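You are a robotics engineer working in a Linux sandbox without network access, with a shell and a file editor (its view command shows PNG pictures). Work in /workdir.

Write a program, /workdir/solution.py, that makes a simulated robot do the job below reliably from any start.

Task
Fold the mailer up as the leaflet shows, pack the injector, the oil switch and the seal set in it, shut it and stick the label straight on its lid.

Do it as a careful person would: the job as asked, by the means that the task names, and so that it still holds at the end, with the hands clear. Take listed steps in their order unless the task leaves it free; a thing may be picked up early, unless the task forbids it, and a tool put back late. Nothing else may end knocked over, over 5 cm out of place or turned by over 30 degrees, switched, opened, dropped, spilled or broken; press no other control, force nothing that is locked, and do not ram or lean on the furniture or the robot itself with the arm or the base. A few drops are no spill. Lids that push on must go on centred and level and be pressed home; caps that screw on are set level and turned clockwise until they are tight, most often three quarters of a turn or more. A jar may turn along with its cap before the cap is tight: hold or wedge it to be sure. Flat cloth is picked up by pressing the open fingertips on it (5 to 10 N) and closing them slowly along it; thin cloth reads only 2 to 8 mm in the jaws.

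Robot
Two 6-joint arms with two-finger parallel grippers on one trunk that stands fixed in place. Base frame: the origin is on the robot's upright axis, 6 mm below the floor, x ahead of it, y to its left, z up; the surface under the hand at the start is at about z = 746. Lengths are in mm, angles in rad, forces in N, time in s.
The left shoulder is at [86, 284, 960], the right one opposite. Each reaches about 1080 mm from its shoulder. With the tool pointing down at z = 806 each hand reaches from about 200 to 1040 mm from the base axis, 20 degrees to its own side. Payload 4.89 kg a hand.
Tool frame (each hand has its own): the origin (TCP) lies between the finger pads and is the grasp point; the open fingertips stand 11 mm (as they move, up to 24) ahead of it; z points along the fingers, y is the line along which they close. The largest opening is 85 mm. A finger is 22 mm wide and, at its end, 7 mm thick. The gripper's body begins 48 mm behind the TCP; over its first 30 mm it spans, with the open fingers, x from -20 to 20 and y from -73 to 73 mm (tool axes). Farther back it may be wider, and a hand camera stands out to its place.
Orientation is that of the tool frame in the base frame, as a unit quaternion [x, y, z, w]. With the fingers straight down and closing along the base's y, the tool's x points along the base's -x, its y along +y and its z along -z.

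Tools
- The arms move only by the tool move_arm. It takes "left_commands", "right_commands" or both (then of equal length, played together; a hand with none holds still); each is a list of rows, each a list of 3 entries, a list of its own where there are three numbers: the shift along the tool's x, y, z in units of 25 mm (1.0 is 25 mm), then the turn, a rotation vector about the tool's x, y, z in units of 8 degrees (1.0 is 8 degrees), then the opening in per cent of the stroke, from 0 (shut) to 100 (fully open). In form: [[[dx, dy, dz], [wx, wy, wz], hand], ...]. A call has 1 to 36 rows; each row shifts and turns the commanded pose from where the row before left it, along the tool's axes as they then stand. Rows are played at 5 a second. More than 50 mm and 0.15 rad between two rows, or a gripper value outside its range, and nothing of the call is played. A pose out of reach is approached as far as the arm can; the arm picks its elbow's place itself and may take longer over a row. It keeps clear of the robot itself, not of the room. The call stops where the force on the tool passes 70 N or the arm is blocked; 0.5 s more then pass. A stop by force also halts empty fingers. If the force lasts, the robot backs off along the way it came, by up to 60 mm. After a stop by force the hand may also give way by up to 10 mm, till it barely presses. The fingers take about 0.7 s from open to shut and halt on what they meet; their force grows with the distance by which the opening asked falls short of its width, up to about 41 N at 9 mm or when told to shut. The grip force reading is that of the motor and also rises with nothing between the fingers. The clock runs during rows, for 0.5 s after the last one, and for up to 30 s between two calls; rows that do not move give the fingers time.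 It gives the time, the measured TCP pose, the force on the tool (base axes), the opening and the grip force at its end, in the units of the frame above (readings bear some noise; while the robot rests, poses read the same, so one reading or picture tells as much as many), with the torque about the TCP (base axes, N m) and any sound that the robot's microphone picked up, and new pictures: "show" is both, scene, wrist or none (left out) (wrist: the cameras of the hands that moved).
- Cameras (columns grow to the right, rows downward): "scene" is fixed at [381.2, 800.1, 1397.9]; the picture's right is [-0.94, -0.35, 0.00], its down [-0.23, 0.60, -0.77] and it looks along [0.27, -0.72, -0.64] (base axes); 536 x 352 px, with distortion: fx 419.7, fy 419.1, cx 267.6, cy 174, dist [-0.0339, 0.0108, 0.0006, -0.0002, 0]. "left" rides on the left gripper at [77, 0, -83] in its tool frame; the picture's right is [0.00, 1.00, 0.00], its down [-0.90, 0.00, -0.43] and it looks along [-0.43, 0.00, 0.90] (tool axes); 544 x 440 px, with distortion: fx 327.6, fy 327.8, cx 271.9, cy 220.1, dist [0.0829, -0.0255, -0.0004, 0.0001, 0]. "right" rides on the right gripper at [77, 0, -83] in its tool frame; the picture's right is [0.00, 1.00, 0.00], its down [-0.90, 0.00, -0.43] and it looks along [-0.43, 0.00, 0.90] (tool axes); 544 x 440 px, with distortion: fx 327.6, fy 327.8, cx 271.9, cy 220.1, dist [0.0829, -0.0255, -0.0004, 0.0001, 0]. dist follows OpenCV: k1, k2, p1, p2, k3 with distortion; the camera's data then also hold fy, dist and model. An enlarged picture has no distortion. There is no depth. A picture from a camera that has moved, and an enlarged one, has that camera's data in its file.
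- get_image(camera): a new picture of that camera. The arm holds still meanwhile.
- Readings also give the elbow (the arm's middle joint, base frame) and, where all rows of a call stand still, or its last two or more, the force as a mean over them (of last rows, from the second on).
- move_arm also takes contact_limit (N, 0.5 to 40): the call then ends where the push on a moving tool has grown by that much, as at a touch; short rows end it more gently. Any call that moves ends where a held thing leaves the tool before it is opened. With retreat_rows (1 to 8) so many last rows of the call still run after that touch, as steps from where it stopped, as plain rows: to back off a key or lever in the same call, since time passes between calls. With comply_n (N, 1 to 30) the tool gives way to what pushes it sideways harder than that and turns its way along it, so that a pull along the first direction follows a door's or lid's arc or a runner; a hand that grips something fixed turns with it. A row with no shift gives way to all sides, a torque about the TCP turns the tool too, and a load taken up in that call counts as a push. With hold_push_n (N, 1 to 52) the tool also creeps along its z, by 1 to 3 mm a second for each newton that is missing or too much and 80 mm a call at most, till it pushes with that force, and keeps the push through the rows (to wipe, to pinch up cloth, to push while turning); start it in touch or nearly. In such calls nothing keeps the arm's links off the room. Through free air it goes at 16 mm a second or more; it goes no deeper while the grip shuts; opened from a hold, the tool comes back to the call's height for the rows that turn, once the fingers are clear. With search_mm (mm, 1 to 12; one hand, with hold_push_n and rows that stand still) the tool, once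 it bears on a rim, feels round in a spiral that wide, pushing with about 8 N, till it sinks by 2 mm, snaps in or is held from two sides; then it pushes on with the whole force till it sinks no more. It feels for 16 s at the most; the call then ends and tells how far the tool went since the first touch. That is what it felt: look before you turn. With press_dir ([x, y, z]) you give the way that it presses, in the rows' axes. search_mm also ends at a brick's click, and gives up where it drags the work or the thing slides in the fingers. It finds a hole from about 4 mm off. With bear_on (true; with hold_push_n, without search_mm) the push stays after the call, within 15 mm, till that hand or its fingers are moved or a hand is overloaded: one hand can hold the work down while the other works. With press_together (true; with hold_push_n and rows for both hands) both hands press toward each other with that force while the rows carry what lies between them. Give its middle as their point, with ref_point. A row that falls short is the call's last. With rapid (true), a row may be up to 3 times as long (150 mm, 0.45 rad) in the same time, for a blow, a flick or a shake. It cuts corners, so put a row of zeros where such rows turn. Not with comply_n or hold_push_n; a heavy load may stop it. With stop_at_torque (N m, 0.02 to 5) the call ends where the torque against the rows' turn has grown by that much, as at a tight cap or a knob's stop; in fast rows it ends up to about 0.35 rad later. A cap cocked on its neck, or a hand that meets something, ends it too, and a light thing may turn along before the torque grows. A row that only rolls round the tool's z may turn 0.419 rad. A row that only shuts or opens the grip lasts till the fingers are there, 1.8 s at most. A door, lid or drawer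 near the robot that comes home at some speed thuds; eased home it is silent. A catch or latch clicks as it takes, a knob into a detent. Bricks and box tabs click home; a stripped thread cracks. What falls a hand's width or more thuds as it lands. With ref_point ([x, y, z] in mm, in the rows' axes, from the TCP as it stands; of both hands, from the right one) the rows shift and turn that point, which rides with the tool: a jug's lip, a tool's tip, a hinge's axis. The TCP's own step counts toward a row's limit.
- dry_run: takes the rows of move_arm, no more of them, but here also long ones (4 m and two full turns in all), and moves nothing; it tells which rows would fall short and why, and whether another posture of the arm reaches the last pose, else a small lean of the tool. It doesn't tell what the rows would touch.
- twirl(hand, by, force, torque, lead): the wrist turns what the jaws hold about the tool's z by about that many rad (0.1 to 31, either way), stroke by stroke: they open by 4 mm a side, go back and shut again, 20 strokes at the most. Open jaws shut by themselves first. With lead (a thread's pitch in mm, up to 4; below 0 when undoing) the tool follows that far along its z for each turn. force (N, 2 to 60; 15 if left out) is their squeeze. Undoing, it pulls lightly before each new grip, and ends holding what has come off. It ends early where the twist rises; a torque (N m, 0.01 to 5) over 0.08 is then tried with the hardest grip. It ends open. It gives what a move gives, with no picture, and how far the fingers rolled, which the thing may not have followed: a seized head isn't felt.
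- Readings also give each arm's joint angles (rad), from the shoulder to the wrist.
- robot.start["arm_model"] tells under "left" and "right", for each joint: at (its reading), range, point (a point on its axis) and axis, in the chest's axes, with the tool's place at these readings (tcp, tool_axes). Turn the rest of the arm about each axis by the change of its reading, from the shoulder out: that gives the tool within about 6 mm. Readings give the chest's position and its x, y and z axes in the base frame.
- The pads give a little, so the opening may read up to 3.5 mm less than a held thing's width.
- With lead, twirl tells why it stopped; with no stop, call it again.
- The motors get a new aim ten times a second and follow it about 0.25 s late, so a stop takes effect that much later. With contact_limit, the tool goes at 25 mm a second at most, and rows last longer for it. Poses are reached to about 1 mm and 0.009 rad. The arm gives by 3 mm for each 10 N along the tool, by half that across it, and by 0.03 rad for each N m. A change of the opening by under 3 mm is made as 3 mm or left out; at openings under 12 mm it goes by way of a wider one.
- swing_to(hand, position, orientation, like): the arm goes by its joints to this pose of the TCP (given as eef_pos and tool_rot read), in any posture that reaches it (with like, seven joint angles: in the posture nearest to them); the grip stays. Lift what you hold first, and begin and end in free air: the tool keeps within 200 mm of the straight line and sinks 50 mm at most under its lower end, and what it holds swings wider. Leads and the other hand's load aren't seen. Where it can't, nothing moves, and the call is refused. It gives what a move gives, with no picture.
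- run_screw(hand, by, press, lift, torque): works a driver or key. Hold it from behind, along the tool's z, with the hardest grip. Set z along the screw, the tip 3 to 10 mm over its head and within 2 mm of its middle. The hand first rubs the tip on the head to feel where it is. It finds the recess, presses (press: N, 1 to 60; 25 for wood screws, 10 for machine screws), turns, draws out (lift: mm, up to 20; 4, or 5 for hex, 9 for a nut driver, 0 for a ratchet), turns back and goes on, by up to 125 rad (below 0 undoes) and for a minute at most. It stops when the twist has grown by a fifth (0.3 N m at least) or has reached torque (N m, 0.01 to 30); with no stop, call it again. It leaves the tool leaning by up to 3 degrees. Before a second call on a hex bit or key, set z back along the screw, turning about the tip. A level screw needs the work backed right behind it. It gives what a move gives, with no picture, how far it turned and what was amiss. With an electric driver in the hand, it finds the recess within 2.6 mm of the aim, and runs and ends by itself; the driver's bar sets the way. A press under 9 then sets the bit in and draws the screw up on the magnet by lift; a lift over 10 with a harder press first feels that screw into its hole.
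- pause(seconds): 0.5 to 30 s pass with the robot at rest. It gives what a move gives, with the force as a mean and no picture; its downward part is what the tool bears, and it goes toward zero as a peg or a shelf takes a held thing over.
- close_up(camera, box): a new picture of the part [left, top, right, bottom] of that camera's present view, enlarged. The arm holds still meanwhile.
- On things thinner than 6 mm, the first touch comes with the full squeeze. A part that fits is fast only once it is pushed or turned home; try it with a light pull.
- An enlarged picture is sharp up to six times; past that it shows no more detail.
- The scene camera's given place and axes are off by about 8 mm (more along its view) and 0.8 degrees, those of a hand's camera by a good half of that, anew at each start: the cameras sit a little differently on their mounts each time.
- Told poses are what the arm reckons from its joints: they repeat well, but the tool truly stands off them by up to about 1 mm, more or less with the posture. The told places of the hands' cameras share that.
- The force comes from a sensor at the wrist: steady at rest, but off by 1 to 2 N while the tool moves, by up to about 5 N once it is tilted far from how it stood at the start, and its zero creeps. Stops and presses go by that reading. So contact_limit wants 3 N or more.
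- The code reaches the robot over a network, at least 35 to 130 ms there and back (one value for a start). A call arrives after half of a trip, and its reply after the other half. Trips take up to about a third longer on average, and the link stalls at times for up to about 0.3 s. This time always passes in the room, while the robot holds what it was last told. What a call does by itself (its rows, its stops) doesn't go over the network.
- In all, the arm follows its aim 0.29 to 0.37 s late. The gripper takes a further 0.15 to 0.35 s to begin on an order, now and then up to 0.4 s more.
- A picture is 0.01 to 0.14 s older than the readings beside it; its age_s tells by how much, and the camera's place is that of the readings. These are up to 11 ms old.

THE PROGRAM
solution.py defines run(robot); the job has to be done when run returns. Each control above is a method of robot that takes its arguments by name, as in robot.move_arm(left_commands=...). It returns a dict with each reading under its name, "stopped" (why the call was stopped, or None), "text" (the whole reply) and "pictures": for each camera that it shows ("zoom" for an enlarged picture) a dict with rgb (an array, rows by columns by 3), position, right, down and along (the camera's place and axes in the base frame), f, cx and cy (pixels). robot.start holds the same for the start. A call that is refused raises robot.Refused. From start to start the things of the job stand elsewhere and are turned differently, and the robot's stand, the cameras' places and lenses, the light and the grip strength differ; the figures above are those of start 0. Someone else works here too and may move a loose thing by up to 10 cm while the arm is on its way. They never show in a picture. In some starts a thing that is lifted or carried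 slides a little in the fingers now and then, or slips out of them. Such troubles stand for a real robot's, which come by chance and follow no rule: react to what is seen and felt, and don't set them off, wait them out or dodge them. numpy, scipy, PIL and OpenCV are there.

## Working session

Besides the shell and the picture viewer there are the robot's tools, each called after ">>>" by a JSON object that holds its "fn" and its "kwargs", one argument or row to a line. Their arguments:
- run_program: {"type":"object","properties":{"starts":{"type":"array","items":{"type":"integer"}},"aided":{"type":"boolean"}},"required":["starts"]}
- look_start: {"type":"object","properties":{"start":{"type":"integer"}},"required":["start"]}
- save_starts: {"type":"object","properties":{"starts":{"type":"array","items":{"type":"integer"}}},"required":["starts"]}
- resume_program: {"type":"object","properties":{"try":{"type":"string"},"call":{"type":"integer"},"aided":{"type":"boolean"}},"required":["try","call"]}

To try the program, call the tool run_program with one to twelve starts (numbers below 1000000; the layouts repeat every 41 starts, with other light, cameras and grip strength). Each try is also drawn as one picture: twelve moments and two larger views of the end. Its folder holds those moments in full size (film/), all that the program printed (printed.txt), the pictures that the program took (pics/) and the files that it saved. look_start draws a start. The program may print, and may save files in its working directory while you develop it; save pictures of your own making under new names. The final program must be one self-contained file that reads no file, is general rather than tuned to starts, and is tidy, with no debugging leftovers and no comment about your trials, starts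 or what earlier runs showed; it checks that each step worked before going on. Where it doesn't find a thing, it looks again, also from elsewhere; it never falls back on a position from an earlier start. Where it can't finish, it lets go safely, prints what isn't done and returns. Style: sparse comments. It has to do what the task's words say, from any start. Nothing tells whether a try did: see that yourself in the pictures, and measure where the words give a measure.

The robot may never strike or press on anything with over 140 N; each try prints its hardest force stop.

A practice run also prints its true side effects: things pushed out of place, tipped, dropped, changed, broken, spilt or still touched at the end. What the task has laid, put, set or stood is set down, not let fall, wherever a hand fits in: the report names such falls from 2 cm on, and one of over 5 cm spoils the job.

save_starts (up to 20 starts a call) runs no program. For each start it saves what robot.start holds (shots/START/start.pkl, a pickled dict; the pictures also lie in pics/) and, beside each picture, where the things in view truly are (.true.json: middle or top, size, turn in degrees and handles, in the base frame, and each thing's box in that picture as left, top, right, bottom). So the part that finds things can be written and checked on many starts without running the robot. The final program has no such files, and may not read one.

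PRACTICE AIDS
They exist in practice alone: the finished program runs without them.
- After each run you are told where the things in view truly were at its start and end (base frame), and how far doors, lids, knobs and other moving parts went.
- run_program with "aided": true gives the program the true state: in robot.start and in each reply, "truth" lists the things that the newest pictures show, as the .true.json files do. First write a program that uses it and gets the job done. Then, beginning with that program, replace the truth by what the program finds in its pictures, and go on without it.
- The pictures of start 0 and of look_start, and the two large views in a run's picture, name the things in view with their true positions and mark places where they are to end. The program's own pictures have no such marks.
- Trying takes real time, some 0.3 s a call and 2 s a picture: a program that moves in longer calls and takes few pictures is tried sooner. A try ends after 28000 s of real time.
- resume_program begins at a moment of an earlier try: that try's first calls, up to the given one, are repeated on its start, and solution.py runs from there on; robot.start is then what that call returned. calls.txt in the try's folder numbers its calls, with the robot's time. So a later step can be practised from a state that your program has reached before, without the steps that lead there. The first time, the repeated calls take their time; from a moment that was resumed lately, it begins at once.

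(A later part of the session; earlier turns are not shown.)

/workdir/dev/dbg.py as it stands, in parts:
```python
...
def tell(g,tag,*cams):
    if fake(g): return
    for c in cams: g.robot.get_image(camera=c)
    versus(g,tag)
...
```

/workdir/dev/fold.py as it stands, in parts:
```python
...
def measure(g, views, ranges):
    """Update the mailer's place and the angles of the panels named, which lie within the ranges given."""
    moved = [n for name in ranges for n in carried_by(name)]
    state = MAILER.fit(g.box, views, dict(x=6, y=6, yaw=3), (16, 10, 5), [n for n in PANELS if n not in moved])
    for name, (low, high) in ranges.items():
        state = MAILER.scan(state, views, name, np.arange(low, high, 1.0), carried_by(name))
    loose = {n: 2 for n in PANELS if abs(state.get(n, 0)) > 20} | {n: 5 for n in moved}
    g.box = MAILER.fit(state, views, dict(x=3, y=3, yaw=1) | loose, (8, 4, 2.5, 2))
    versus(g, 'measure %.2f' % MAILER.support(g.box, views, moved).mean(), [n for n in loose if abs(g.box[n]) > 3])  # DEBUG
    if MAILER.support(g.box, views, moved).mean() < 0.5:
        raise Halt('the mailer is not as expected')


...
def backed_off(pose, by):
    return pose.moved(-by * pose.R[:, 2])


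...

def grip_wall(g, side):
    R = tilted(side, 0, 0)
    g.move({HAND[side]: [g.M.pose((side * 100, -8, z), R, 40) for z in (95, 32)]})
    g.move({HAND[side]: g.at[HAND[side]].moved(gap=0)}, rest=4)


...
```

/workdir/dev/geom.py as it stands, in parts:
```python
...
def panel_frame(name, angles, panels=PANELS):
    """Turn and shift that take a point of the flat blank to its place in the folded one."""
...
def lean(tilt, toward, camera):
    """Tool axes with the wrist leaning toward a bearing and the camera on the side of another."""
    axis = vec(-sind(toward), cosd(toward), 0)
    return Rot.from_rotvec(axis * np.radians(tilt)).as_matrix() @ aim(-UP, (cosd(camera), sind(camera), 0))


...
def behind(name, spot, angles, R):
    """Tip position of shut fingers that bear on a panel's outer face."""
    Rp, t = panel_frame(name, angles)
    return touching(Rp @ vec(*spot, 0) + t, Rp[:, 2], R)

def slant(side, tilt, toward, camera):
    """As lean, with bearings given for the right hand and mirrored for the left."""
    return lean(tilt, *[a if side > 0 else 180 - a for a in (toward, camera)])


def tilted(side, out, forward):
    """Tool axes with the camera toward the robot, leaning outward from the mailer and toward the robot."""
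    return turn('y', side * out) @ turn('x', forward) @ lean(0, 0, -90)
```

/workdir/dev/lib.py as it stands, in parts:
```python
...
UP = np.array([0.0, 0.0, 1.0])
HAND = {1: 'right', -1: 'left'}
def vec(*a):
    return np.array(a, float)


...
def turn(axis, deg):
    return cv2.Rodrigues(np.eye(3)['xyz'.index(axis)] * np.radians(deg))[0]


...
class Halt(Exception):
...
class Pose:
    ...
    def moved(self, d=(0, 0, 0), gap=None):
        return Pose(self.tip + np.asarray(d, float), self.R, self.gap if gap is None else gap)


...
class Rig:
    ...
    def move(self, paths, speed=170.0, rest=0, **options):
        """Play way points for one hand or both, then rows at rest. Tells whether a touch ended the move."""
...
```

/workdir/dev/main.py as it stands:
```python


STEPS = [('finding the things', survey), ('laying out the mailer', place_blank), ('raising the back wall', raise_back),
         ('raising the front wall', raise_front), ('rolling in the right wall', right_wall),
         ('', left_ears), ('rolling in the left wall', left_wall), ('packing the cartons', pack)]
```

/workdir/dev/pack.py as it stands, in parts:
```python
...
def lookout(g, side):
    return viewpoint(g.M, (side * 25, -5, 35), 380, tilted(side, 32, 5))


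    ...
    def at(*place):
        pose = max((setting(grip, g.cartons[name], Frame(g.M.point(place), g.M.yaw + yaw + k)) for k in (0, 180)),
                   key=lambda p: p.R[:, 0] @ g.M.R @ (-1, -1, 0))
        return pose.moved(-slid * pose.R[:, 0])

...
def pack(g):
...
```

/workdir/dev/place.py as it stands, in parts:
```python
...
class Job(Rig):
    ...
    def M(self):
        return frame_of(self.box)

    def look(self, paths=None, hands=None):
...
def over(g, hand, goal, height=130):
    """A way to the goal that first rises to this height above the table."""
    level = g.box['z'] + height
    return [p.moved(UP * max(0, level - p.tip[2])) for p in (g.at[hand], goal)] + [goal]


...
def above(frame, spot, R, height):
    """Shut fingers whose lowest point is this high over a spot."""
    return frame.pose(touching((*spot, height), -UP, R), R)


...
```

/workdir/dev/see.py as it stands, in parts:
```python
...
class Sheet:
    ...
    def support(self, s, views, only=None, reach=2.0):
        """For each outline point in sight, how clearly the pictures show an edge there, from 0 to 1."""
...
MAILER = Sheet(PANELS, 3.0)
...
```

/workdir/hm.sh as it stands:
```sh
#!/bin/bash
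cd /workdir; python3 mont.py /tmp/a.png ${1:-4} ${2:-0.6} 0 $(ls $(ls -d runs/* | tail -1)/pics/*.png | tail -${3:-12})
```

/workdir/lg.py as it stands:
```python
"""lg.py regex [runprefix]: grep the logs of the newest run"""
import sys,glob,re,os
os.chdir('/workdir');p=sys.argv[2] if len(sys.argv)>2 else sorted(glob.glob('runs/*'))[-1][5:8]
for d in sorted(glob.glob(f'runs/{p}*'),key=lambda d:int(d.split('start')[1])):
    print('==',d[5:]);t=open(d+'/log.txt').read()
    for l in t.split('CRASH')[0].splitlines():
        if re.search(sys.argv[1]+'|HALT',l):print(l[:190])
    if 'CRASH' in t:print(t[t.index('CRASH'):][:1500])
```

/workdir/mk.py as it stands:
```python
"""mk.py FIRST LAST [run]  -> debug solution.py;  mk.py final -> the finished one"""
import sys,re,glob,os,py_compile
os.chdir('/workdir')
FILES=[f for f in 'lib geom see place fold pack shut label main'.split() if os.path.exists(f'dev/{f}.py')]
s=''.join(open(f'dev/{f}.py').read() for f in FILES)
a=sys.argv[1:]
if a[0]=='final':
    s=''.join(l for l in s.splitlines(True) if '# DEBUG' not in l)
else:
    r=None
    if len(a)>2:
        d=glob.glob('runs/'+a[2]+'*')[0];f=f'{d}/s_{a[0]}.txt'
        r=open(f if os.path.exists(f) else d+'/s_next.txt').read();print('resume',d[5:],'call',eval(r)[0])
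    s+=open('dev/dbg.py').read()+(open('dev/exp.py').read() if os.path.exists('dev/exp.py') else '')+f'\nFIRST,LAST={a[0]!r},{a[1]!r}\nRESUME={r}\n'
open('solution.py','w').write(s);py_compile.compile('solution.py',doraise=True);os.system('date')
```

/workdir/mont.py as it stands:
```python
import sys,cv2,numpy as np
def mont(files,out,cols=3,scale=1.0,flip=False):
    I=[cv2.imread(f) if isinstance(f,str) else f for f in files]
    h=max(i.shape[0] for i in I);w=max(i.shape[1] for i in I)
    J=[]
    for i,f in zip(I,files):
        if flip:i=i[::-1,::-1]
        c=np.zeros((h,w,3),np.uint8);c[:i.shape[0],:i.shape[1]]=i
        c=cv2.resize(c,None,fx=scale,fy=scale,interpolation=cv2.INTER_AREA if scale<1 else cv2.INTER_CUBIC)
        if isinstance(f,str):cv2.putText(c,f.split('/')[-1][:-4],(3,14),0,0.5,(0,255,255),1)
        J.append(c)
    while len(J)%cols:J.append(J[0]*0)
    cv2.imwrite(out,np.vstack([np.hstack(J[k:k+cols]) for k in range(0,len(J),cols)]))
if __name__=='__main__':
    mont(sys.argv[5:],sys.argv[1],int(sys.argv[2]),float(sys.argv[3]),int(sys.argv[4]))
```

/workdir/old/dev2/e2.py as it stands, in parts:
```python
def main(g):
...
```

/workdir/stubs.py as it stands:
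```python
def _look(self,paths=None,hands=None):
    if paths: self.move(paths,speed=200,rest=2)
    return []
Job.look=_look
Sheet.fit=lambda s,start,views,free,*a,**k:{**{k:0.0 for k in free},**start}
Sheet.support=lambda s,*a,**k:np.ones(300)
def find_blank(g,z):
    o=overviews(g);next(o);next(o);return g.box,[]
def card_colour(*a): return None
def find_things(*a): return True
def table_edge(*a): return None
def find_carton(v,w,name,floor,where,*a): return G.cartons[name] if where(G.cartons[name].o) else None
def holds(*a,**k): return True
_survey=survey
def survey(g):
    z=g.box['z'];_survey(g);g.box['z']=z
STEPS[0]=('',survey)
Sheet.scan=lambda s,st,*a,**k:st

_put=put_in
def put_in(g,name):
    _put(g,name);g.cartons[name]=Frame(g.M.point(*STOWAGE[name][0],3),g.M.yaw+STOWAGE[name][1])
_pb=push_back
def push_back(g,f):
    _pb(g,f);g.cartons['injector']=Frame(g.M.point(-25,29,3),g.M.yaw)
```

```bash
cd /workdir && sed -i 's/    return \[\]$/    return [None]*len(hands or paths)/' stubs.py && python3 off.py pack pack 0 2 16 21 90 91 92 2>&1 | tail -12
```

```text
put_in:19<pack:8 l LINK/lid -2; l KNUCKLE/top+ 2; l KNUCKLE/inner+ 2
put_in:21<pack:8 l KNUCKLE/front 2; l LINK/back 4; l LINK/lid -2; l KNUCKLE/outer+ 3; l KNUCKLE/top+ 1; l KNUCKLE/inner+ 1; l KNUCKLE/top- 3 x5@91; l LINK/inner- 3 x1@0; l KNUCKLE/inner- 3 x6@90; l LINK/top- 3 x2@90
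put_in:23<pack:8 l LINK/lid -1
grip_wall:2<push_back:5 HANDS 13
push_back:6<pack:10 HANDS 14
push_back:7<pack:10 HANDS 11; l LINK/front 1
push_back:8<pack:10 HANDS 11
push_back:9<pack:10 HANDS 13
let_go:2<push_back:10 HANDS 13
inspect:2<pack:13 HANDS 15
time [99, 95, 95, 92, 94, 94, 92]
```

>>> {"fn": "resume_program", "kwargs": {
  "try": "033_start21",
  "call": 176,
  "aided": true
}}

```text
start 21: the program ran to its end; ended at 498 s after 87 calls; force stops 0; side effects: none; picture: runs/034_start21/film.png
truly, at the start (base frame, mm): mailer middle [715.0, 86.0, 735.0], turned -105.0 degrees; injector middle [881.0, 350.0, 744.0], turned -52.0 degrees; mailer inside top [718.0, 85.0, 736.0], turned -105.0 degrees; oil switch middle [975.0, 455.0, 749.0], turned 34.0 degrees; seal set middle [660.0, 366.0, 744.0], turned -56.0 degrees; label middle [801.0, -289.0, 808.0], turned -69.0 degrees; mailer right front ear middle [594.0, -13.0, 735.0], turned to -0.0 degrees (shut 90.0, open 0.0); mailer right inner wall middle [662.0, -108.0, 735.0], turned to 0.0 degrees (shut 90.0, open 0.0); mailer right wall top middle [671.0, -76.0, 735.0], turned to 0.0 degrees (shut 90.0, open 0.0); mailer right outer wall middle [680.0, -43.0, 735.0], turned to 0.0 degrees (shut 90.0, open 0.0); mailer right back ear middle [769.0, -60.0, 735.0], turned to 0.0 degrees (shut 90.0, open 0.0); mailer left front ear middle [660.0, 233.0, 735.0], turned to -0.0 degrees (shut 90.0, open 0.0); mailer front wall middle [626.0, 110.0, 735.0], turned to 0.0 degrees (shut 90.0, open 0.0); mailer left inner wall middle [767.0, 281.0, 735.0], turned to 0.0 degrees (shut 90.0, open 0.0); mailer left wall top middle [758.0, 249.0, 735.0], turned to 0.0 degrees (shut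 90.0, open 0.0); mailer left outer wall middle [749.0, 216.0, 735.0], turned to 0.0 degrees (shut 90.0, open 0.0)
truly, at the end (base frame, mm): mailer middle [690.0, 18.0, 735.0], turned -85.0 degrees; injector middle [714.0, 46.0, 747.0], turned -84.0 degrees; mailer inside top [694.0, 18.0, 736.0], turned -85.0 degrees; oil switch middle [683.0, -35.0, 752.0], turned 5.0 degrees; seal set middle [668.0, 38.0, 747.0], turned -85.0 degrees; label middle [801.0, -289.0, 808.0], turned -69.0 degrees; mailer right lid wing middle [765.0, -91.0, 857.0], turned to 0.0 degrees (shut 90.0, open 0.0); mailer left lid wing middle [743.0, 138.0, 857.0], turned to -0.2 degrees (shut 90.0, open 0.0); mailer tuck flap middle [757.0, 24.0, 943.0], turned to 1.1 degrees (shut 90.0, open 0.0); mailer right wall top middle [699.0, -82.0, 796.0], turned to 80.8 degrees (shut 90.0, open 0.0); mailer left wall top middle [680.0, 117.0, 797.0], turned to 80.7 degrees (shut 90.0, open 0.0); mailer lid middle [754.0, 24.0, 856.0], turned to -1.3 degrees (shut 90.0, open 0.0); mailer right outer wall middle [699.0, -85.0, 766.0], turned to 89.6 degrees (shut 90.0, open 0.0); mailer right inner wall middle [699.0, -78.0, 767.0], turned to 98.4 degrees (shut 90.0, open 0.0); mailer left outer wall middle [680.0, 121.0, 766.0], turned to 89.6 degrees (shut 90.0, open 0.0); mailer left inner wall middle [681.0, 114.0, 767.0], turned to 98.6 degrees (shut 90.0, open 0.0)
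truly, parts that move: mailer right front ear turns from 90 (shut) to 0 (open) degrees: -0 at the start, -0 to 89.7 on the way, 89.5 at the end; mailer right inner wall turns from 90 (shut) to 0 (open) degrees: 0 at the start, 0 to 98.4 on the way, 98.4 at the end; mailer right wall top turns from 90 (shut) to 0 (open) degrees: 0 at the start, 0 to 84.1 on the way, 80.8 at the end; mailer right outer wall turns from 90 (shut) to 0 (open) degrees: 0 at the start, 0 to 90.2 on the way, 89.6 at the end; mailer right back ear turns from 90 (shut) to 0 (open) degrees: 0 at the start, 0 to 89.7 on the way, 89.5 at the end; mailer left front ear turns from 90 (shut) to 0 (open) degrees: -0 at the start, -13.1 to 156.1 on the way, 89.5 at the end; mailer front wall turns from 90 (shut) to 0 (open) degrees: 0 at the start, 0 to 89.3 on the way, 89.3 at the end; mailer left inner wall turns from 90 (shut) to 0 (open) degrees: 0 at the start, 0 to 103.4 on the way, 98.6 at the end
```

```bash
cd /workdir && python3 lg.py '^[^t]|stop|heard|tcarton'; ./hm.sh 6 0.5 30
```

```text
== 034_start21
STAGE pack 176 t=367
SEE measure 0.90 err -0.3,1.5,0.4 0.1d t0 front=88/? back=88/? Rfe=90/? Rbe=90/? Router=89/90 Rtop=90/82 Rinner=90/97 Lfe=90/? Lbe=90/? Louter=89/90 Ltop=90/81 Linner=90/99 | 
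tcarton injector [  1.1 880.8 349.3 127.6]
pick injector [ 0.4 -0.6 10.9] 0.4
grip 45.2 14.0
t=388.8 | l -287,147,53 e 0,0,0 F 0,1,0 g 41.2 stopped in row 5 (left hand): the held thing left the tool; the commanded pose is now the measured one
SEE measure 0.95 err 0.9,0.8,0.4 0.0d t0 front=87/89 back=88/? Rfe=90/? Rbe=89/? Router=88/? Rtop=90/? Rinner=90/? Lfe=90/90 Lbe=90/90 Louter=89/90 Ltop=90/81 Linner=90/99 | 
SEE measure 0.90 err -0.1,1.3,0.4 0.1d t0 front=88/? back=88/? Rfe=90/? Rbe=89/? Router=89/90 Rtop=90/82 Rinner=90/97 Lfe=90/? Lbe=90/? Louter=89/90 Ltop=90/81 Linner=90/99 | 
tcarton injector [  1.1 879.7 348.8 127.6]
pick injector [ 1.4 -0.2 10.9] 0.4
grip 45.2 13.7
tcarton injector [  3.5 649.5 194.3  96. ]
CART injector -179.4,-17.9,77 0d / -180.1,-18.3,89 0d t0
SEE measure 0.95 err 1.1,0.6,0.4 0.0d t0 front=87/89 back=88/? Rfe=90/? Rbe=89/? Router=88/? Rtop=90/? Rinner=90/? Lfe=90/90 Lbe=90/90 Louter=89/90 Ltop=90/81 Linner=90/99 | 
t=418.3 | l -25,-1,13 e 0,0,0 F 0,0,1 g 45.2 stopped in row 11 (left hand): the force on the tool changed by as much as was asked; the commanded pose now l
SEE down err 1.2,1.6,0.4 0.0d t0 | Linner=99 Ltop=81 Rinner=97 Rtop=82 lid=-3
SEE measure 0.89 err -0.5,1.6,0.4 0.4d t0 front=88/? back=86/? Rfe=90/? Rbe=88/? Router=89/90 Rtop=90/82 Rinner=90/97 Lfe=90/? Lbe=90/? Louter=89/90 Ltop=90/81 Linner=90/99 | 
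tcarton injector [  1.6 683.7  45.5  95.8]
CART injector -27.4,-1.1,3 0d / -25.8,-0.9,14 0d t0
SEE measure 0.90 err -0.7,1.7,0.4 -0.1d t0 front=88/? back=87/? Rfe=90/? Rbe=88/? Router=89/90 Rtop=90/81 Rinner=90/98 Lfe=90/? Lbe=90/? Louter=88/90 Ltop=90/81 Linner=90/99 | 
tcarton injector [  1.5 715.   47.3  96.1]
CART injector -27.7,29.2,3 1d / -26.5,28.1,14 1d t0
tcarton oil switch [  1.2 911.6 487.4  34. ]
pick oil switch [-0.1  0.8 15.9] -0.0
grip 35.2 13.1
tcarton oil switch [  3.  654.9 195.    5.4]
CART oil switch -180.2,-17.4,77 -90d / -181.3,-18.2,94 90d t0
SEE measure 0.96 err 0.3,1.1,0.4 -0.3d t0 front=88/89 back=87/? Rfe=90/? Rbe=88/? Router=88/? Rtop=90/? Rinner=90/? Lfe=90/90 Lbe=90/90 Louter=89/90 Ltop=90/81 Linner=90/99 | 
SEE down err 0.3,1.1,0.4 -0.3d t0 | Linner=99 Ltop=81 Rinner=98 Rtop=81
SEE measure 0.91 err -0.5,1.4,0.4 -0.2d t0 front=88/? back=87/? Rfe=90/90 Rbe=87/? Router=89/90 Rtop=90/81 Rinner=90/98 Lfe=90/? Lbe=90/? Louter=89/90 Ltop=90/81 Linner=90/99 | 
tcarton injector [  2.2 715.3  47.4  96.6]
tcarton oil switch [  1.8 682.6 -36.2 184.8]
CART injector -27.6,29.2,3 1d / -26.3,27.8,14 1d t0
CART oil switch 52.7,-10.8,3 90d / 51.6,-10.3,19 90d t0
tcarton seal set [  1.1 693.1 402.  123.1]
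pick seal set [ 1.4  0.3 10.9] -0.1
grip 68.8 10.8
tcarton seal set [  2.7 653.9 195.1  95. ]
CART seal set -180.1,-18.6,77 -0d / -181.2,-20.4,90 -0d t1
SEE measure 0.95 err 0.4,1.1,0.4 -0.3d t0 front=88/89 back=87/89 Rfe=90/? Rbe=87/? Router=88/? Rtop=90/? Rinner=90/? Lfe=90/90 Lbe=90/90 Louter=89/90 Ltop=90/81 Linner=90/99 | 
SEE down err 0.4,1.1,0.4 -0.3d t0 | Linner=99 Ltop=81 Rinner=98
SEE measure 0.90 err -0.5,1.7,0.4 -0.1d t0 front=88/? back=87/? Rfe=90/? Rbe=87/? Router=89/90 Rtop=90/81 Rinner=90/98 Lfe=90/? Lbe=90/? Louter=89/90 Ltop=90/81 Linner=90/99 | 
tcarton injector [  2.1 715.   47.5  96.3]
tcarton seal set [  1.4 667.3  36.9  95.1]
tcarton oil switch [  1.9 683.2 -32.7   5.3]
CART injector -27.6,29.3,3 1d / -26.3,28.1,14 1d t0
CART seal set -21.3,-19.2,3 0d / -22.4,-18.4,14 -0d t0
CART oil switch 49.4,-9.6,3 -90d / 51.7,-10.0,19 90d t0
DONE 260 t=496
SEE end err -0.5,1.7,0.4 -0.1d t0 | Linner=99 Ltop=81 Rinner=98 Rtop=81
```

```bash
cd /workdir && grep -n -A4 '^grip' runs/034_start21/log.txt | grep 't=' | cut -c1-120; ./hm.sh 3 0.8 6
```

```text
15-t=388.8 | l -287,147,53 e 0,0,0 F 0,1,0 g 41.2 stopped in row 5 (left hand): the held thing left the tool; the comman
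16-t=391.3 | l -180,-18,88 e 0,0,0 F 0,0,0 g 41.2
17-SEE measure 0.95 err 0.9,0.8,0.4 0.0d t0 front=87/89 back=88/? Rfe=90/? Rbe=89/? Router=88/? Rtop=90/? Rinner=90/? Lf
18-t=393.6 | l -179,-18,89 e 0,0,0 F 1,0,0 g 52.5
29-t=412.1 | l -180,-18,88 e 0,0,0 F 0,1,-1 g 45.2
32-SEE measure 0.95 err 1.1,0.6,0.4 0.0d t0 front=87/89 back=88/? Rfe=90/? Rbe=89/? Router=88/? Rtop=90/? Rinner=90/? Lf
62-t=460.0 | l -180,-18,98 e 0,0,0 F 0,0,0 g 35.2
65-SEE measure 0.96 err 0.3,1.1,0.4 -0.3d t0 front=88/89 back=87/? Rfe=90/? Rbe=88/? Router=88/? Rtop=90/? Rinner=90/? L
84-t=484.8 | l -180,-20,88 e 0,0,0 F 0,0,0 g 68.8
87-SEE measure 0.95 err 0.4,1.1,0.4 -0.3d t0 front=88/89 back=87/89 Rfe=90/? Rbe=87/? Router=88/? Rtop=90/? Rinner=90/? 
```

View /tmp/a.png

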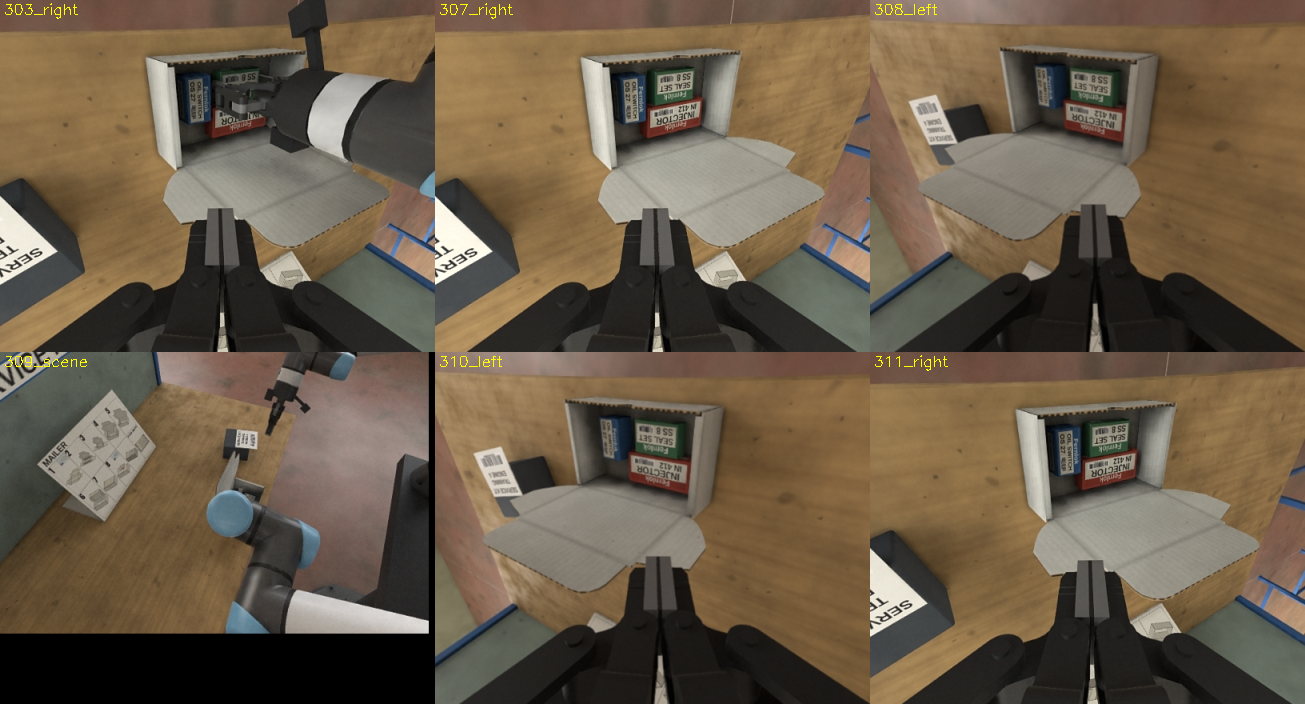

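```bash
cd /workdir
cat > dev/shut.py <<'E'


def spot_on(name, spot, angles, face=0.0):
    """A point of a panel in the box's frame; the outer face is at 0, the inner at 3."""
    R, t = panel_frame(name, {'back': 89.3, **angles})
    return R @ vec(*spot, face) + t


def tuck_grip(g, side, tuck, r, gap):
    """The jaws astride the tuck flap, their tips this far from its crease."""
    R = turn('x', tuck) @ slant(side, 35, 0, 0)
    return g.M.pose(spot_on('tuck', (side * 25, 242.3 + r), {'tuck': tuck}, 1.5), R, gap)


def pinch_tuck(g, side):
    g.move({HAND[side]: [tuck_grip(g, side, 0, r, 44) for r in (85, 24)]})
    g.move({HAND[side]: tuck_grip(g, side, 0, 24, 0)}, rest=4)


def on_wing(g, side, angle):
    R = tilted(side, np.interp(angle, (0, 160), (38, 30)), np.interp(angle, (0, 60, 160), (-8, 12, 22)))
    return g.M.pose(behind(('wing', side), (side * 134, 200), {'back': 89.3, ('wing', side): angle}, R), R)


def fold_wing(g, side):
    """Bend a wing well past square while the other hand holds the lid."""
    hand, wing, bend = HAND[side], ('wing', side), 157
    pinch_tuck(g, -side)
    for _ in range(4):
        start = g.box[wing] - 20
        g.move({hand: [on_wing(g, side, start).moved(g.M.R @ (side * 70, 0, 90)), on_wing(g, side, start)]})
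        g.box[wing] = bend
        g.move({hand: [on_wing(g, side, a) for a in np.linspace(start, bend, 12)]}, speed=60, rest=30)
        tell(g, 'held %d' % bend, hand, 'scene')  # DEBUG
        g.box[wing] = 93
        g.move({hand: [on_wing(g, side, a) for a in np.linspace(bend, 60, 6)]}, speed=70)
        measure(g, g.look({hand: [backed_off(g.at[hand], 70), lookout(g, side)]}), {wing: (-20, 125)})
        if g.box[wing] > 88:
            return
        bend = min(172, bend + 1.3 * (94 - g.box[wing]))
    raise Halt('the %s wing does not stay folded' % hand)


def fold_wings(g):
    fold_wing(g, 1)
    g.move({'left': [tuck_grip(g, -1, 0, 24, 44)]}, rest=3)
    g.move({'left': [tuck_grip(g, -1, 0, 85, 44), lookout(g, -1)]})
    fold_wing(g, -1)


def fold_tuck(g):
    grip_wall(g, -1, -25, 22)
    g.box['tuck'] = 104
    g.move({'right': [tuck_grip(g, 1, a, 24, 0) for a in np.linspace(0, 104, 15)]}, rest=10)
    tell(g, 'held', 'left', 'scene')  # DEBUG
    g.box['tuck'] = 52
    g.move({'right': [tuck_grip(g, 1, a, 24, 0) for a in np.linspace(104, 52, 8)] + [tuck_grip(g, 1, 52, 24, 36)]}, rest=3)
    g.move({'right': [tuck_grip(g, 1, 52, 90, 36), lookout(g, 1)]})
    g.move({'left': g.at['left'].moved(gap=36)}, rest=3)
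    g.move({'left': backed_off(g.at['left'], 110)})
    measure(g, g.look({HAND[s]: lookout(g, s) for s in HAND}), {'lid': (-15, 30), 'tuck': (10, 90)})


def astride(g, lid, tuck, r, b):
    """One fingertip on the tuck flap and one on the lid, this far from the crease between them."""
    front, back = [spot_on(name, (0, 242.3 + d), {'lid': lid, 'tuck': tuck}) for name, d in (('tuck', r), ('lid', -b))]
    span = back - front
    R = turn('x', np.degrees(np.arctan2(span[2], span[1]))) @ lean(15, 0, 0)
    return g.M.pose((front + back) / 2 - 1.2 * R[:, 2], R, np.linalg.norm(span))


def shut(g):
    R = lean(30, 135, 180)
    stop = g.M.pose(behind('back', (0, 103), {'back': 89.3}, R), R)
    g.move({'left': [stop.moved(g.M.R @ d) for d in ((-190, -40, 130), (-170, 40, 40), (0, 30, 0))]})
    g.move({'left': stop}, speed=40)
    first = astride(g, 0, 92, 36, 12)
    g.move({'right': [first.moved(g.M.R @ (0, 10, z), 62) for z in (80, 56)]})
    g.box.update(tuck=92)
    g.move({'right': [first.moved(g.M.R @ (0, 8, 10), 54), first]}, speed=40, rest=1)
    tell(g, 'first', 'right')  # DEBUG
    stages = np.array([(0, 92, 36, 12), (30, 97, 36, 25), (58, 109, 35, 45), (65, 108, 35, 50), (70, 103, 34, 50),
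                       (80, 96, 15, 55), (88, 91, -1, 60)])
    for a, b in zip(stages, stages[1:]):
        g.box.update(lid=b[0], tuck=b[1])
        g.move({'right': [astride(g, *s) for s in np.linspace(a, b, 7)[1:]]}, speed=50)
        tell(g, 'lid %d' % b[0], 'right', 'scene')  # DEBUG
    R = tilted(1, 10, 0)
    g.move({'right': [g.at['right'].moved(UP * 40), above(g.M, (0, -45), R, 100)]})
    tell(g, 'free', 'right')  # DEBUG
    g.box.update(lid=90, tuck=90)
    g.move({'right': above(g.M, (0, -45), R, 54)}, speed=20, contact_limit=10)
    g.move({'right': g.at['right']}, rest=30)
    tell(g, 'pressed', 'right')  # DEBUG
    g.move({'right': g.at['right'].moved(UP * 20)}, speed=20)
    g.move({'left': stop.moved(g.M.R @ (0, 20, 10))})
    measure(g, g.look({HAND[s]: over(g, HAND[s], lookout(g, s)) for s in HAND}), {'lid': (20, 96)})
E
python3 - <<'E'
f=open('/workdir/dev/fold.py').read()
f=f.replace("""def grip_wall(g, side):
    R = tilted(side, 0, 0)
    g.move({HAND[side]: [g.M.pose((side * 100, -8, z), R, 40) for z in (95, 32)]})
""","""def grip_wall(g, side, v=-8, forward=0):
    pose = g.M.pose((side * 100, v, 32), tilted(side, 0, forward), 40)
    g.move({HAND[side]: [backed_off(pose, 65), pose]})
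""")
f=f.replace("[n for n in loose if abs(g.box[n]) > 3])","[n for n in loose if abs(g.box[n]) > 3 and (n in moved or not g.box.get(('top', -1)))])")
open('/workdir/dev/fold.py','w').write(f)
f=open('/workdir/dev/main.py').read()
f=f.replace("pack)]","pack),\n         ('folding the wings', fold_wings), ('folding the tuck flap', fold_tuck), ('shutting the lid', shut)]")
open('/workdir/dev/main.py','w').write(f)
E
python3 off.py fold_wings shut 0 2 16 21 90 91 92 2>&1 | tail -22
```

```text
pinch_tuck:2<fold_wing:3 l KNUCKLE/tuck -5; r KNUCKLE/tuck -5
grip_wall:2<fold_tuck:1 l LINK/front 4
grip_wall:3<fold_tuck:1 l LINK/front 4; l KNUCKLE/front ear- 4; l KNUCKLE/outer- 0; l KNUCKLE/top- -0; l KNUCKLE/inner- -0
fold_tuck:3 r KNUCKLE/tuck -1; r fore/TABLE -16; r w1/TABLE -16; r w2/TABLE -31 x6@90; r REACH -11 x1@2; r JOINT3 0 x1@2; r FORE/things -38 x3@91; r W1/things -31 x3@91
fold_tuck:6 r LINK/tuck -3; r fore/TABLE -16; r w1/TABLE -16; r w2/TABLE -31 x6@90; r KNUCKLE/tuck -3; r REACH -11 x1@2; r JOINT3 0 x1@2; r FORE/things -38 x3@91; r W1/things -31 x3@91
fold_tuck:8 l LINK/front 4
shut:4 l LINK/lid -8
shut:8 ARMS 22; HANDS 17
shut:14 HANDS 19
time [114, 114, 114, 114, 114, 114, 114]
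```

```bash
cd /workdir && python3 - <<'E'
f=open('/workdir/dev/shut.py').read()
a=f.index("def fold_wings"); b=f.index("def astride")
f=f[:a]+'''def release_tuck(g, side, tuck):
    g.move({HAND[side]: tuck_grip(g, side, tuck, 24, 40)}, rest=3)
    g.move({HAND[side]: [tuck_grip(g, side, tuck, 85, 40), lookout(g, side)]})


def fold_wings(g):
    fold_wing(g, -1)
    release_tuck(g, 1, 0)
    fold_wing(g, 1)


def fold_tuck(g):
    """Break the tuck flap's crease, but leave it the spring that will hold the lid shut."""
    grip_wall(g, 1, -25, 22)
    g.box['tuck'] = 84
    g.move({'left': [tuck_grip(g, -1, a, 24, 0) for a in np.linspace(0, 84, 12)]}, rest=15)
    tell(g, 'held', 'right', 'scene')  # DEBUG
    g.box['tuck'] = 42
    g.move({'left': [tuck_grip(g, -1, a, 24, 0) for a in np.linspace(84, 42, 7)]})
    release_tuck(g, -1, 42)
    g.move({'right': g.at['right'].moved(gap=36)}, rest=3)
    g.move({'right': backed_off(g.at['right'], 110)})
    measure(g, g.look({HAND[s]: lookout(g, s) for s in HAND}), {'tuck': (10, 90)})


'''+f[b:]
f=f.replace("slant(side, 35, 0, 0)","slant(side, 22, 0, 0)").replace("(side * 25, 242.3 + r)","(side * 35, 242.3 + r)")
f=f.replace("((-190, -40, 130), (-170, 40, 40), (0, 30, 0))","((-190, -40, 130), (-170, 50, 40), (0, 40, 0))")
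f=f.replace("R = lean(30, 135, 180)","R = lean(36, 130, 140)")
open('/workdir/dev/shut.py','w').write(f)
E
SKIP='KNUCKLE/tuck|grip_wall' python3 off.py fold_wings shut 0 2 16 21 90 91 92 2>&1 | tail -22
```

```text
fold_tuck:9 r LINK/front 4
shut:4 l LINK/lid -5; l REACH -773 x1@92; l JOINT1 0 x1@92; l W3/things -11 x1@92; l fore/TABLE -42 x1@92; l w1/TABLE -42 x1@92; l w2/TABLE -42 x1@92; l w3/TABLE -40 x1@92
shut:8 HANDS 13
shut:3 l REACH -777 x1@92; l JOINT1 0 x1@92; l fore/TABLE -42 x1@92; l w1/TABLE -42 x1@92; l w2/TABLE -42 x1@92; l w3/TABLE -40 x1@92
shut:24 l REACH -775 x1@92; l JOINT1 0 x1@92; l W3/things -14 x1@92; l fore/TABLE -42 x1@92; l w1/TABLE -42 x1@92; l w2/TABLE -42 x1@92; l w3/TABLE -40 x1@92
shut:25 l REACH -924 x1@92; l JOINT1 0 x1@92; l W3/things -24 x1@92; l fore/TABLE -42 x1@92; l w1/TABLE -42 x1@92; l w2/TABLE -42 x1@92; l w3/TABLE -40 x1@92; l JOINT3 0 x1@92; l JOINT2 0 x1@92; l SHOULDER -32 x1@92
time [117, 117, 117, 117, 117, 117, 117]
```

```bash
cd /workdir && python3 - <<'E'
f=open('/workdir/dev/shut.py').read()
a=f.index("def shut(g)"); b=f.index("    for a, b in zip(stages")
f=f[:a]+'''def shut(g):
    R = lean(34, 150, 170)
    stop = g.M.pose(behind('back', (0, 103), {'back': 89.3}, R), R)
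    g.move({'left': [stop.moved(g.M.R @ d) for d in ((-170, -40, 130), (-150, 30, 40))]})
    first = astride(g, 0, 92, 36, 12)
    g.move({'right': [first.moved(g.M.R @ (0, 14, z), 56) for z in (85, 56)]})
    g.box.update(tuck=92)
    g.move({'right': [first.moved(g.M.R @ (0, 12, 22), 56), first.moved(g.M.R @ (0, 8, 8), 54), first]}, speed=40, rest=1)
    tell(g, 'first', 'right')  # DEBUG
    g.box.update(lid=20)
    g.move({'right': [astride(g, 10, 92, 36, 15), astride(g, 20, 92, 36, 20)]}, speed=50)
    g.move({'left': stop.moved(g.M.R @ (0, 20, 0))}, speed=100)
    g.move({'left': stop}, speed=40)
    stages = np.array([(20, 92, 36, 20), (58, 109, 35, 45), (65, 108, 35, 50), (70, 103, 34, 50),
                       (80, 96, 15, 55), (88, 91, -1, 60)])
'''+f[b:]
open('/workdir/dev/shut.py','w').write(f)
E
SKIP='KNUCKLE/tuck|grip_wall' python3 off.py fold_wings shut 0 2 16 21 90 91 92 2>&1 | tail -22; python3 mk.py fold_wings fold_tuck 034
```

```text
fold_tuck:9 r LINK/front 4
shut:12 l LINK/back 1; l LINK/lid -8
time [117, 117, 117, 117, 117, 117, 117]
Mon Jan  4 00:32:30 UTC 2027
resume 034_start21 call 260
```

>>> {"fn": "resume_program", "kwargs": {
  "try": "034_start21",
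  "call": 260,
  "aided": true
}}

```text
start 21: the program ran to its end; ended at 582 s after 37 calls; force stops 0; side effects: sk injector on the floor; sk mailer flap is still touched; sk injector was dropped, not set down; injector was let fall 85 cm into its place; picture: runs/035_start21/film.png
truly, at the start (base frame, mm): mailer middle [715.0, 86.0, 735.0], turned -105.0 degrees; injector middle [881.0, 350.0, 744.0], turned -52.0 degrees; mailer inside top [718.0, 85.0, 736.0], turned -105.0 degrees; oil switch middle [975.0, 455.0, 749.0], turned 34.0 degrees; seal set middle [660.0, 366.0, 744.0], turned -56.0 degrees; label middle [801.0, -289.0, 808.0], turned -69.0 degrees; mailer right front ear middle [594.0, -13.0, 735.0], turned to -0.0 degrees (shut 90.0, open 0.0); mailer right inner wall middle [662.0, -108.0, 735.0], turned to 0.0 degrees (shut 90.0, open 0.0); mailer right wall top middle [671.0, -76.0, 735.0], turned to 0.0 degrees (shut 90.0, open 0.0); mailer right outer wall middle [680.0, -43.0, 735.0], turned to 0.0 degrees (shut 90.0, open 0.0); mailer right back ear middle [769.0, -60.0, 735.0], turned to 0.0 degrees (shut 90.0, open 0.0); mailer left front ear middle [660.0, 233.0, 735.0], turned to -0.0 degrees (shut 90.0, open 0.0); mailer front wall middle [626.0, 110.0, 735.0], turned to 0.0 degrees (shut 90.0, open 0.0); mailer left inner wall middle [767.0, 281.0, 735.0], turned to 0.0 degrees (shut 90.0, open 0.0); mailer left wall top middle [758.0, 249.0, 735.0], turned to 0.0 degrees (shut 90.0, open 0.0); mailer left outer wall middle [749.0, 216.0, 735.0], turned to 0.0 degrees (shut 90.0, open 0.0)
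truly, at the end (base frame, mm): mailer middle [690.0, 18.0, 735.0], turned -85.0 degrees; injector middle [486.0, 118.0, 4.0], turned -88.0 degrees; mailer inside top [694.0, 19.0, 737.0], turned -85.0 degrees; oil switch middle [911.0, 488.0, 749.0], turned 34.0 degrees; seal set middle [692.0, 403.0, 744.0], turned -57.0 degrees; label middle [801.0, -289.0, 808.0], turned -69.0 degrees; mailer tuck flap middle [751.0, 24.0, 943.0], turned to 0.1 degrees (shut 90.0, open 0.0); mailer lid middle [751.0, 24.0, 856.0], turned to 0.2 degrees (shut 90.0, open 0.0); mailer right lid wing middle [762.0, -90.0, 857.0], turned to 0.0 degrees (shut 90.0, open 0.0); mailer right wall top middle [699.0, -81.0, 797.0], turned to 80.9 degrees (shut 90.0, open 0.0); mailer left lid wing middle [741.0, 138.0, 857.0], turned to -0.3 degrees (shut 90.0, open 0.0); mailer back wall middle [751.0, 24.0, 766.0], turned to 89.8 degrees (shut 90.0, open 0.0); mailer right inner wall middle [699.0, -78.0, 767.0], turned to 98.3 degrees (shut 90.0, open 0.0); mailer right outer wall middle [699.0, -85.0, 766.0], turned to 89.6 degrees (shut 90.0, open 0.0); mailer left wall top middle [681.0, 118.0, 797.0], turned to 80.7 degrees (shut 90.0, open 0.0); mailer front wall middle [628.0, 13.0, 765.0], turned to 89.5 degrees (shut 90.0, open 0.0)
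truly, parts that move: mailer right front ear turns from 90 (shut) to 0 (open) degrees: -0 at the start, -0 to 89.6 on the way, 89.5 at the end; mailer right inner wall turns from 90 (shut) to 0 (open) degrees: 0 at the start, 0 to 98.3 on the way, 98.3 at the end; mailer right wall top turns from 90 (shut) to 0 (open) degrees: 0 at the start, 0 to 83.4 on the way, 80.9 at the end; mailer right outer wall turns from 90 (shut) to 0 (open) degrees: 0 at the start, 0 to 89.8 on the way, 89.6 at the end; mailer right back ear turns from 90 (shut) to 0 (open) degrees: 0 at the start, 0 to 0 on the way, 0 at the end; mailer left front ear turns from 90 (shut) to 0 (open) degrees: -0 at the start, -0 to 89.5 on the way, 89.5 at the end; mailer front wall turns from 90 (shut) to 0 (open) degrees: 0 at the start, 0 to 89.5 on the way, 89.5 at the end; mailer left inner wall turns from 90 (shut) to 0 (open) degrees: 0 at the start, 0 to 98.6 on the way, 98.6 at the end
solution.py:899: RuntimeWarning: Mean of empty slice.
  versus(g, 'measure %.2f' % MAILER.support(g.box, views, moved).mean(), [n for n in loose if abs(g.box[n]) > 3 and (n in moved or not g.box.get(('top', -1)))])  # DEBUG
  ret = ret.dtype.type(ret / rcount)
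solution.py:900: RuntimeWarning: Mean of empty slice.
  if MAILER.support(g.box, views, moved).mean() < 0.5:
```

```bash
cd /workdir && python3 lg.py '.' | cut -c1-130; ./hm.sh 4 0.7 13
```

```text
== 035_start21
STAGE fold_wings 260 t=496
t=499.6 | r 35,63,205 e 0,-1,-1 F 0,0,1 g 44.0
t=502.1 | r 36,63,205 e 1,-1,-2 F 0,0,1 g 2.8
t=504.5 | l -43,-133,192 e 77,-221,52 F 0,1,-1 g 0.0
t=512.4 | l -3,-204,185 e 54,-241,53 F 0,-1,0 g 0.0
t=515.4 | l -3,-204,185 e 54,-241,53 F 1,0,0 g 0.0
SEE held 157 err -0.6,0.7,0.4 -0.1d t0 | Ltop=81 Rinner=98 Rtop=81
t=518.1 | l -62,-181,184 e 59,-218,52 F 1,0,0 g 0.0
t=520.3 | l -125,-215,314 e 41,-198,52 F 0,0,-1 g 0.0
SEE measure nan err -0.5,-0.6,0.4 -0.1d t0 Lwing=-20/-0 | Ltop=81 Rinner=98 Rtop=81
t=523.3 | l -26,-130,191 e 79,-227,52 F 0,1,-1 g 0.0
t=531.2 | l 6,-196,185 e 58,-243,53 F 1,0,0 g 0.0
t=535.4 | l 6,-196,185 e 58,-243,53 F 1,0,0 g 0.0
SEE held 172 err -0.4,0.4,0.4 -0.1d t0 | Rinner=98 Rtop=81
t=538.5 | l -62,-181,184 e 59,-218,53 F 1,0,-1 g 0.0
t=540.7 | l -125,-214,314 e 42,-197,52 F 1,0,0 g 0.0
SEE measure nan err -0.2,-0.1,0.4 -0.1d t0 Lwing=-20/-0 | Ltop=81 Rinner=98 Rtop=81
t=543.6 | l -25,-130,191 e 80,-227,53 F 0,1,-1 g 0.0
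t=551.5 | l 6,-196,185 e 58,-243,53 F 1,0,0 g 0.0
t=555.7 | l 6,-196,185 e 58,-243,53 F 1,0,0 g 0.0
SEE held 172 err -0.2,-0.1,0.4 -0.1d t0 | Rinner=98 Rtop=81
t=558.8 | l -62,-180,184 e 59,-217,52 F 1,0,-1 g 0.0
t=561.0 | l -125,-214,313 e 42,-197,52 F 1,1,0 g 0.0
SEE measure nan err -0.4,-0.2,0.4 -0.1d t0 Lwing=-20/-0 | Ltop=81 Rinner=98 Rtop=81
t=563.9 | l -26,-129,191 e 79,-227,52 F 0,2,-1 g 0.0
t=571.8 | l 7,-195,185 e 58,-243,53 F 0,0,-1 g 0.0
t=576.0 | l 7,-195,185 e 58,-242,53 F 0,0,-1 g 0.0
SEE held 172 err -0.4,-0.2,0.4 -0.1d t0 | Rinner=98 Rtop=81
t=579.1 | l -62,-180,184 e 59,-217,52 F 1,0,0 g 0.0
t=581.3 | l -124,-214,313 e 42,-197,52 F 1,1,0 g 0.0
SEE measure nan err -0.3,0.1,0.4 -0.1d t0 Lwing=-20/-0 | Ltop=81 Rinner=98 Rtop=81
HALT the left wing does not stay folded
SEE end err -0.3,0.1,0.4 -0.1d t0 | Ltop=81 Rinner=98 Rtop=81
```

View /tmp/a.png

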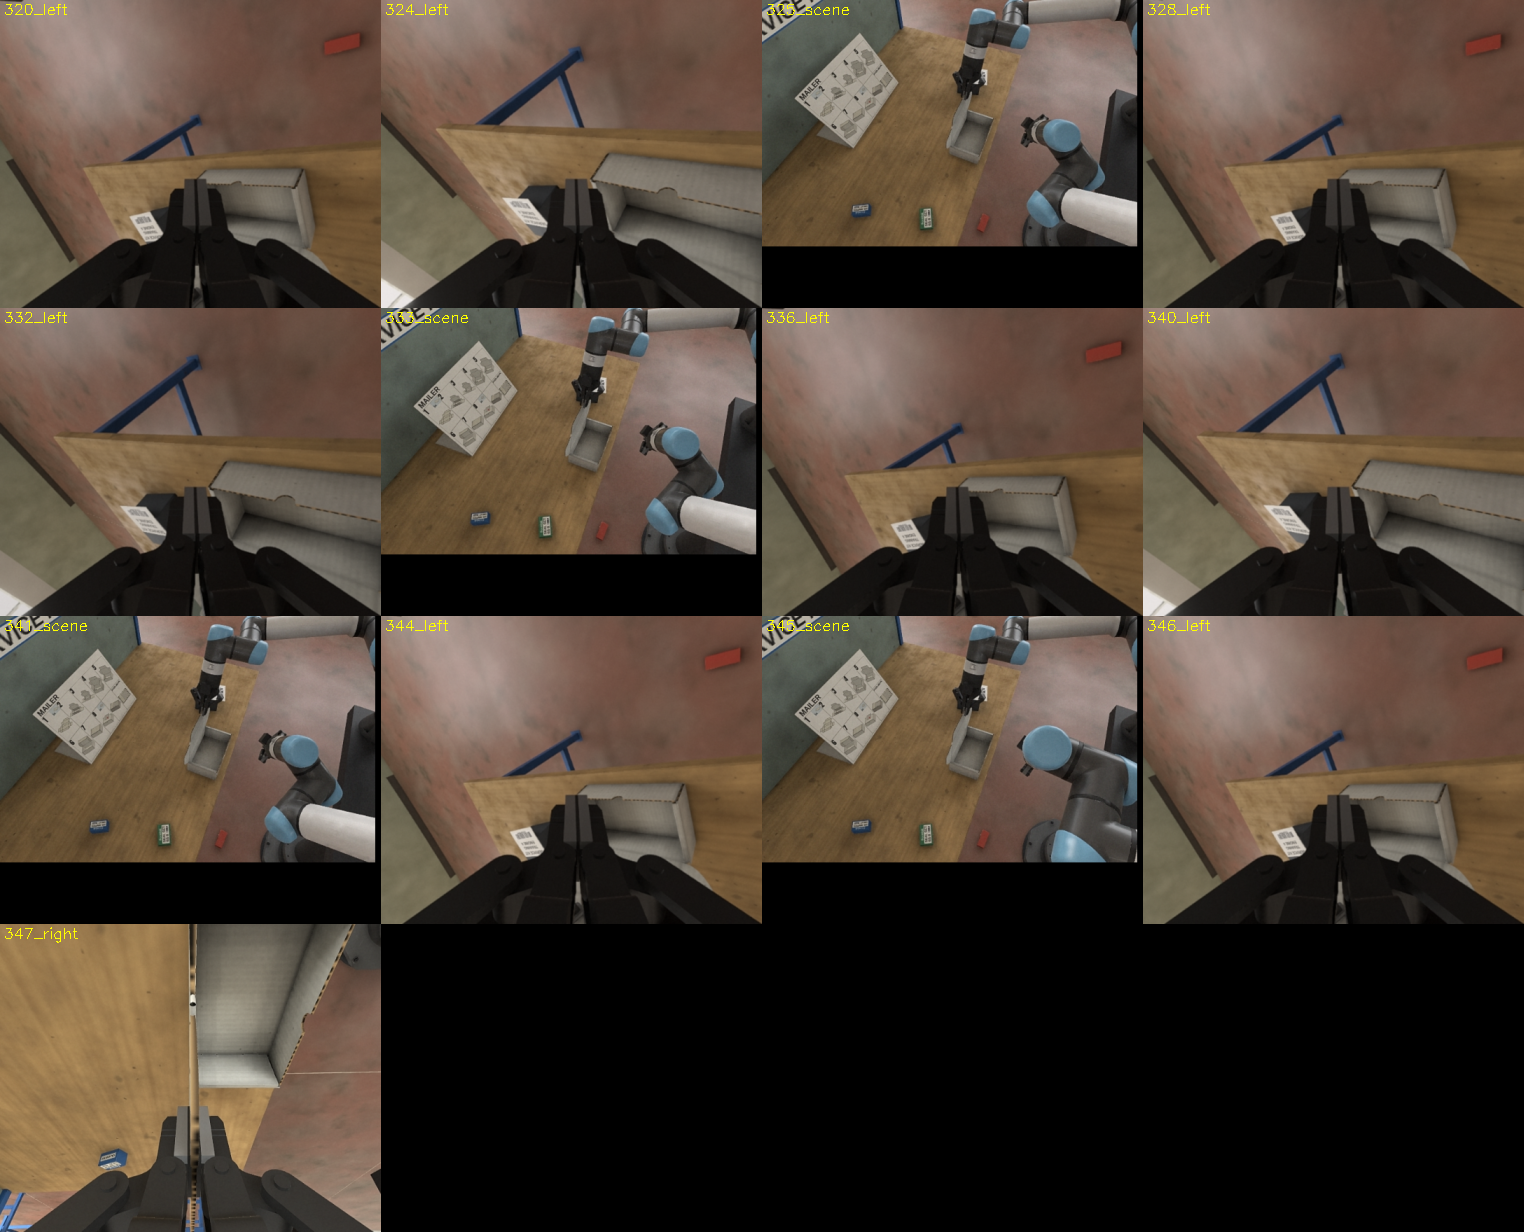

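```bash
cd /workdir && python3 - <<'E'
f=open('/workdir/dev/fold.py').read()
f=f.replace("""    if MAILER.support(g.box, views, moved).mean() < 0.5:""","""    if (MAILER.support(g.box, views, moved) - 0.5).sum() <= 0:""")
open('/workdir/dev/fold.py','w').write(f)
f=open('/workdir/dev/shut.py').read()
f=f.replace("lean(34, 150, 170)","lean(34, 145, 125)")
open('/workdir/dev/shut.py','w').write(f)
E
SKIP='KNUCKLE/tuck|grip_wall' python3 off.py fold_wings shut 0 2 16 21 90 91 92 2>&1 | tail -22; python3 mk.py survey shut
```

```text
fold_tuck:9 r LINK/front 4
shut:12 l LINK/lid -0
time [119, 119, 119, 119, 119, 119, 119]
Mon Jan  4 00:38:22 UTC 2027
```

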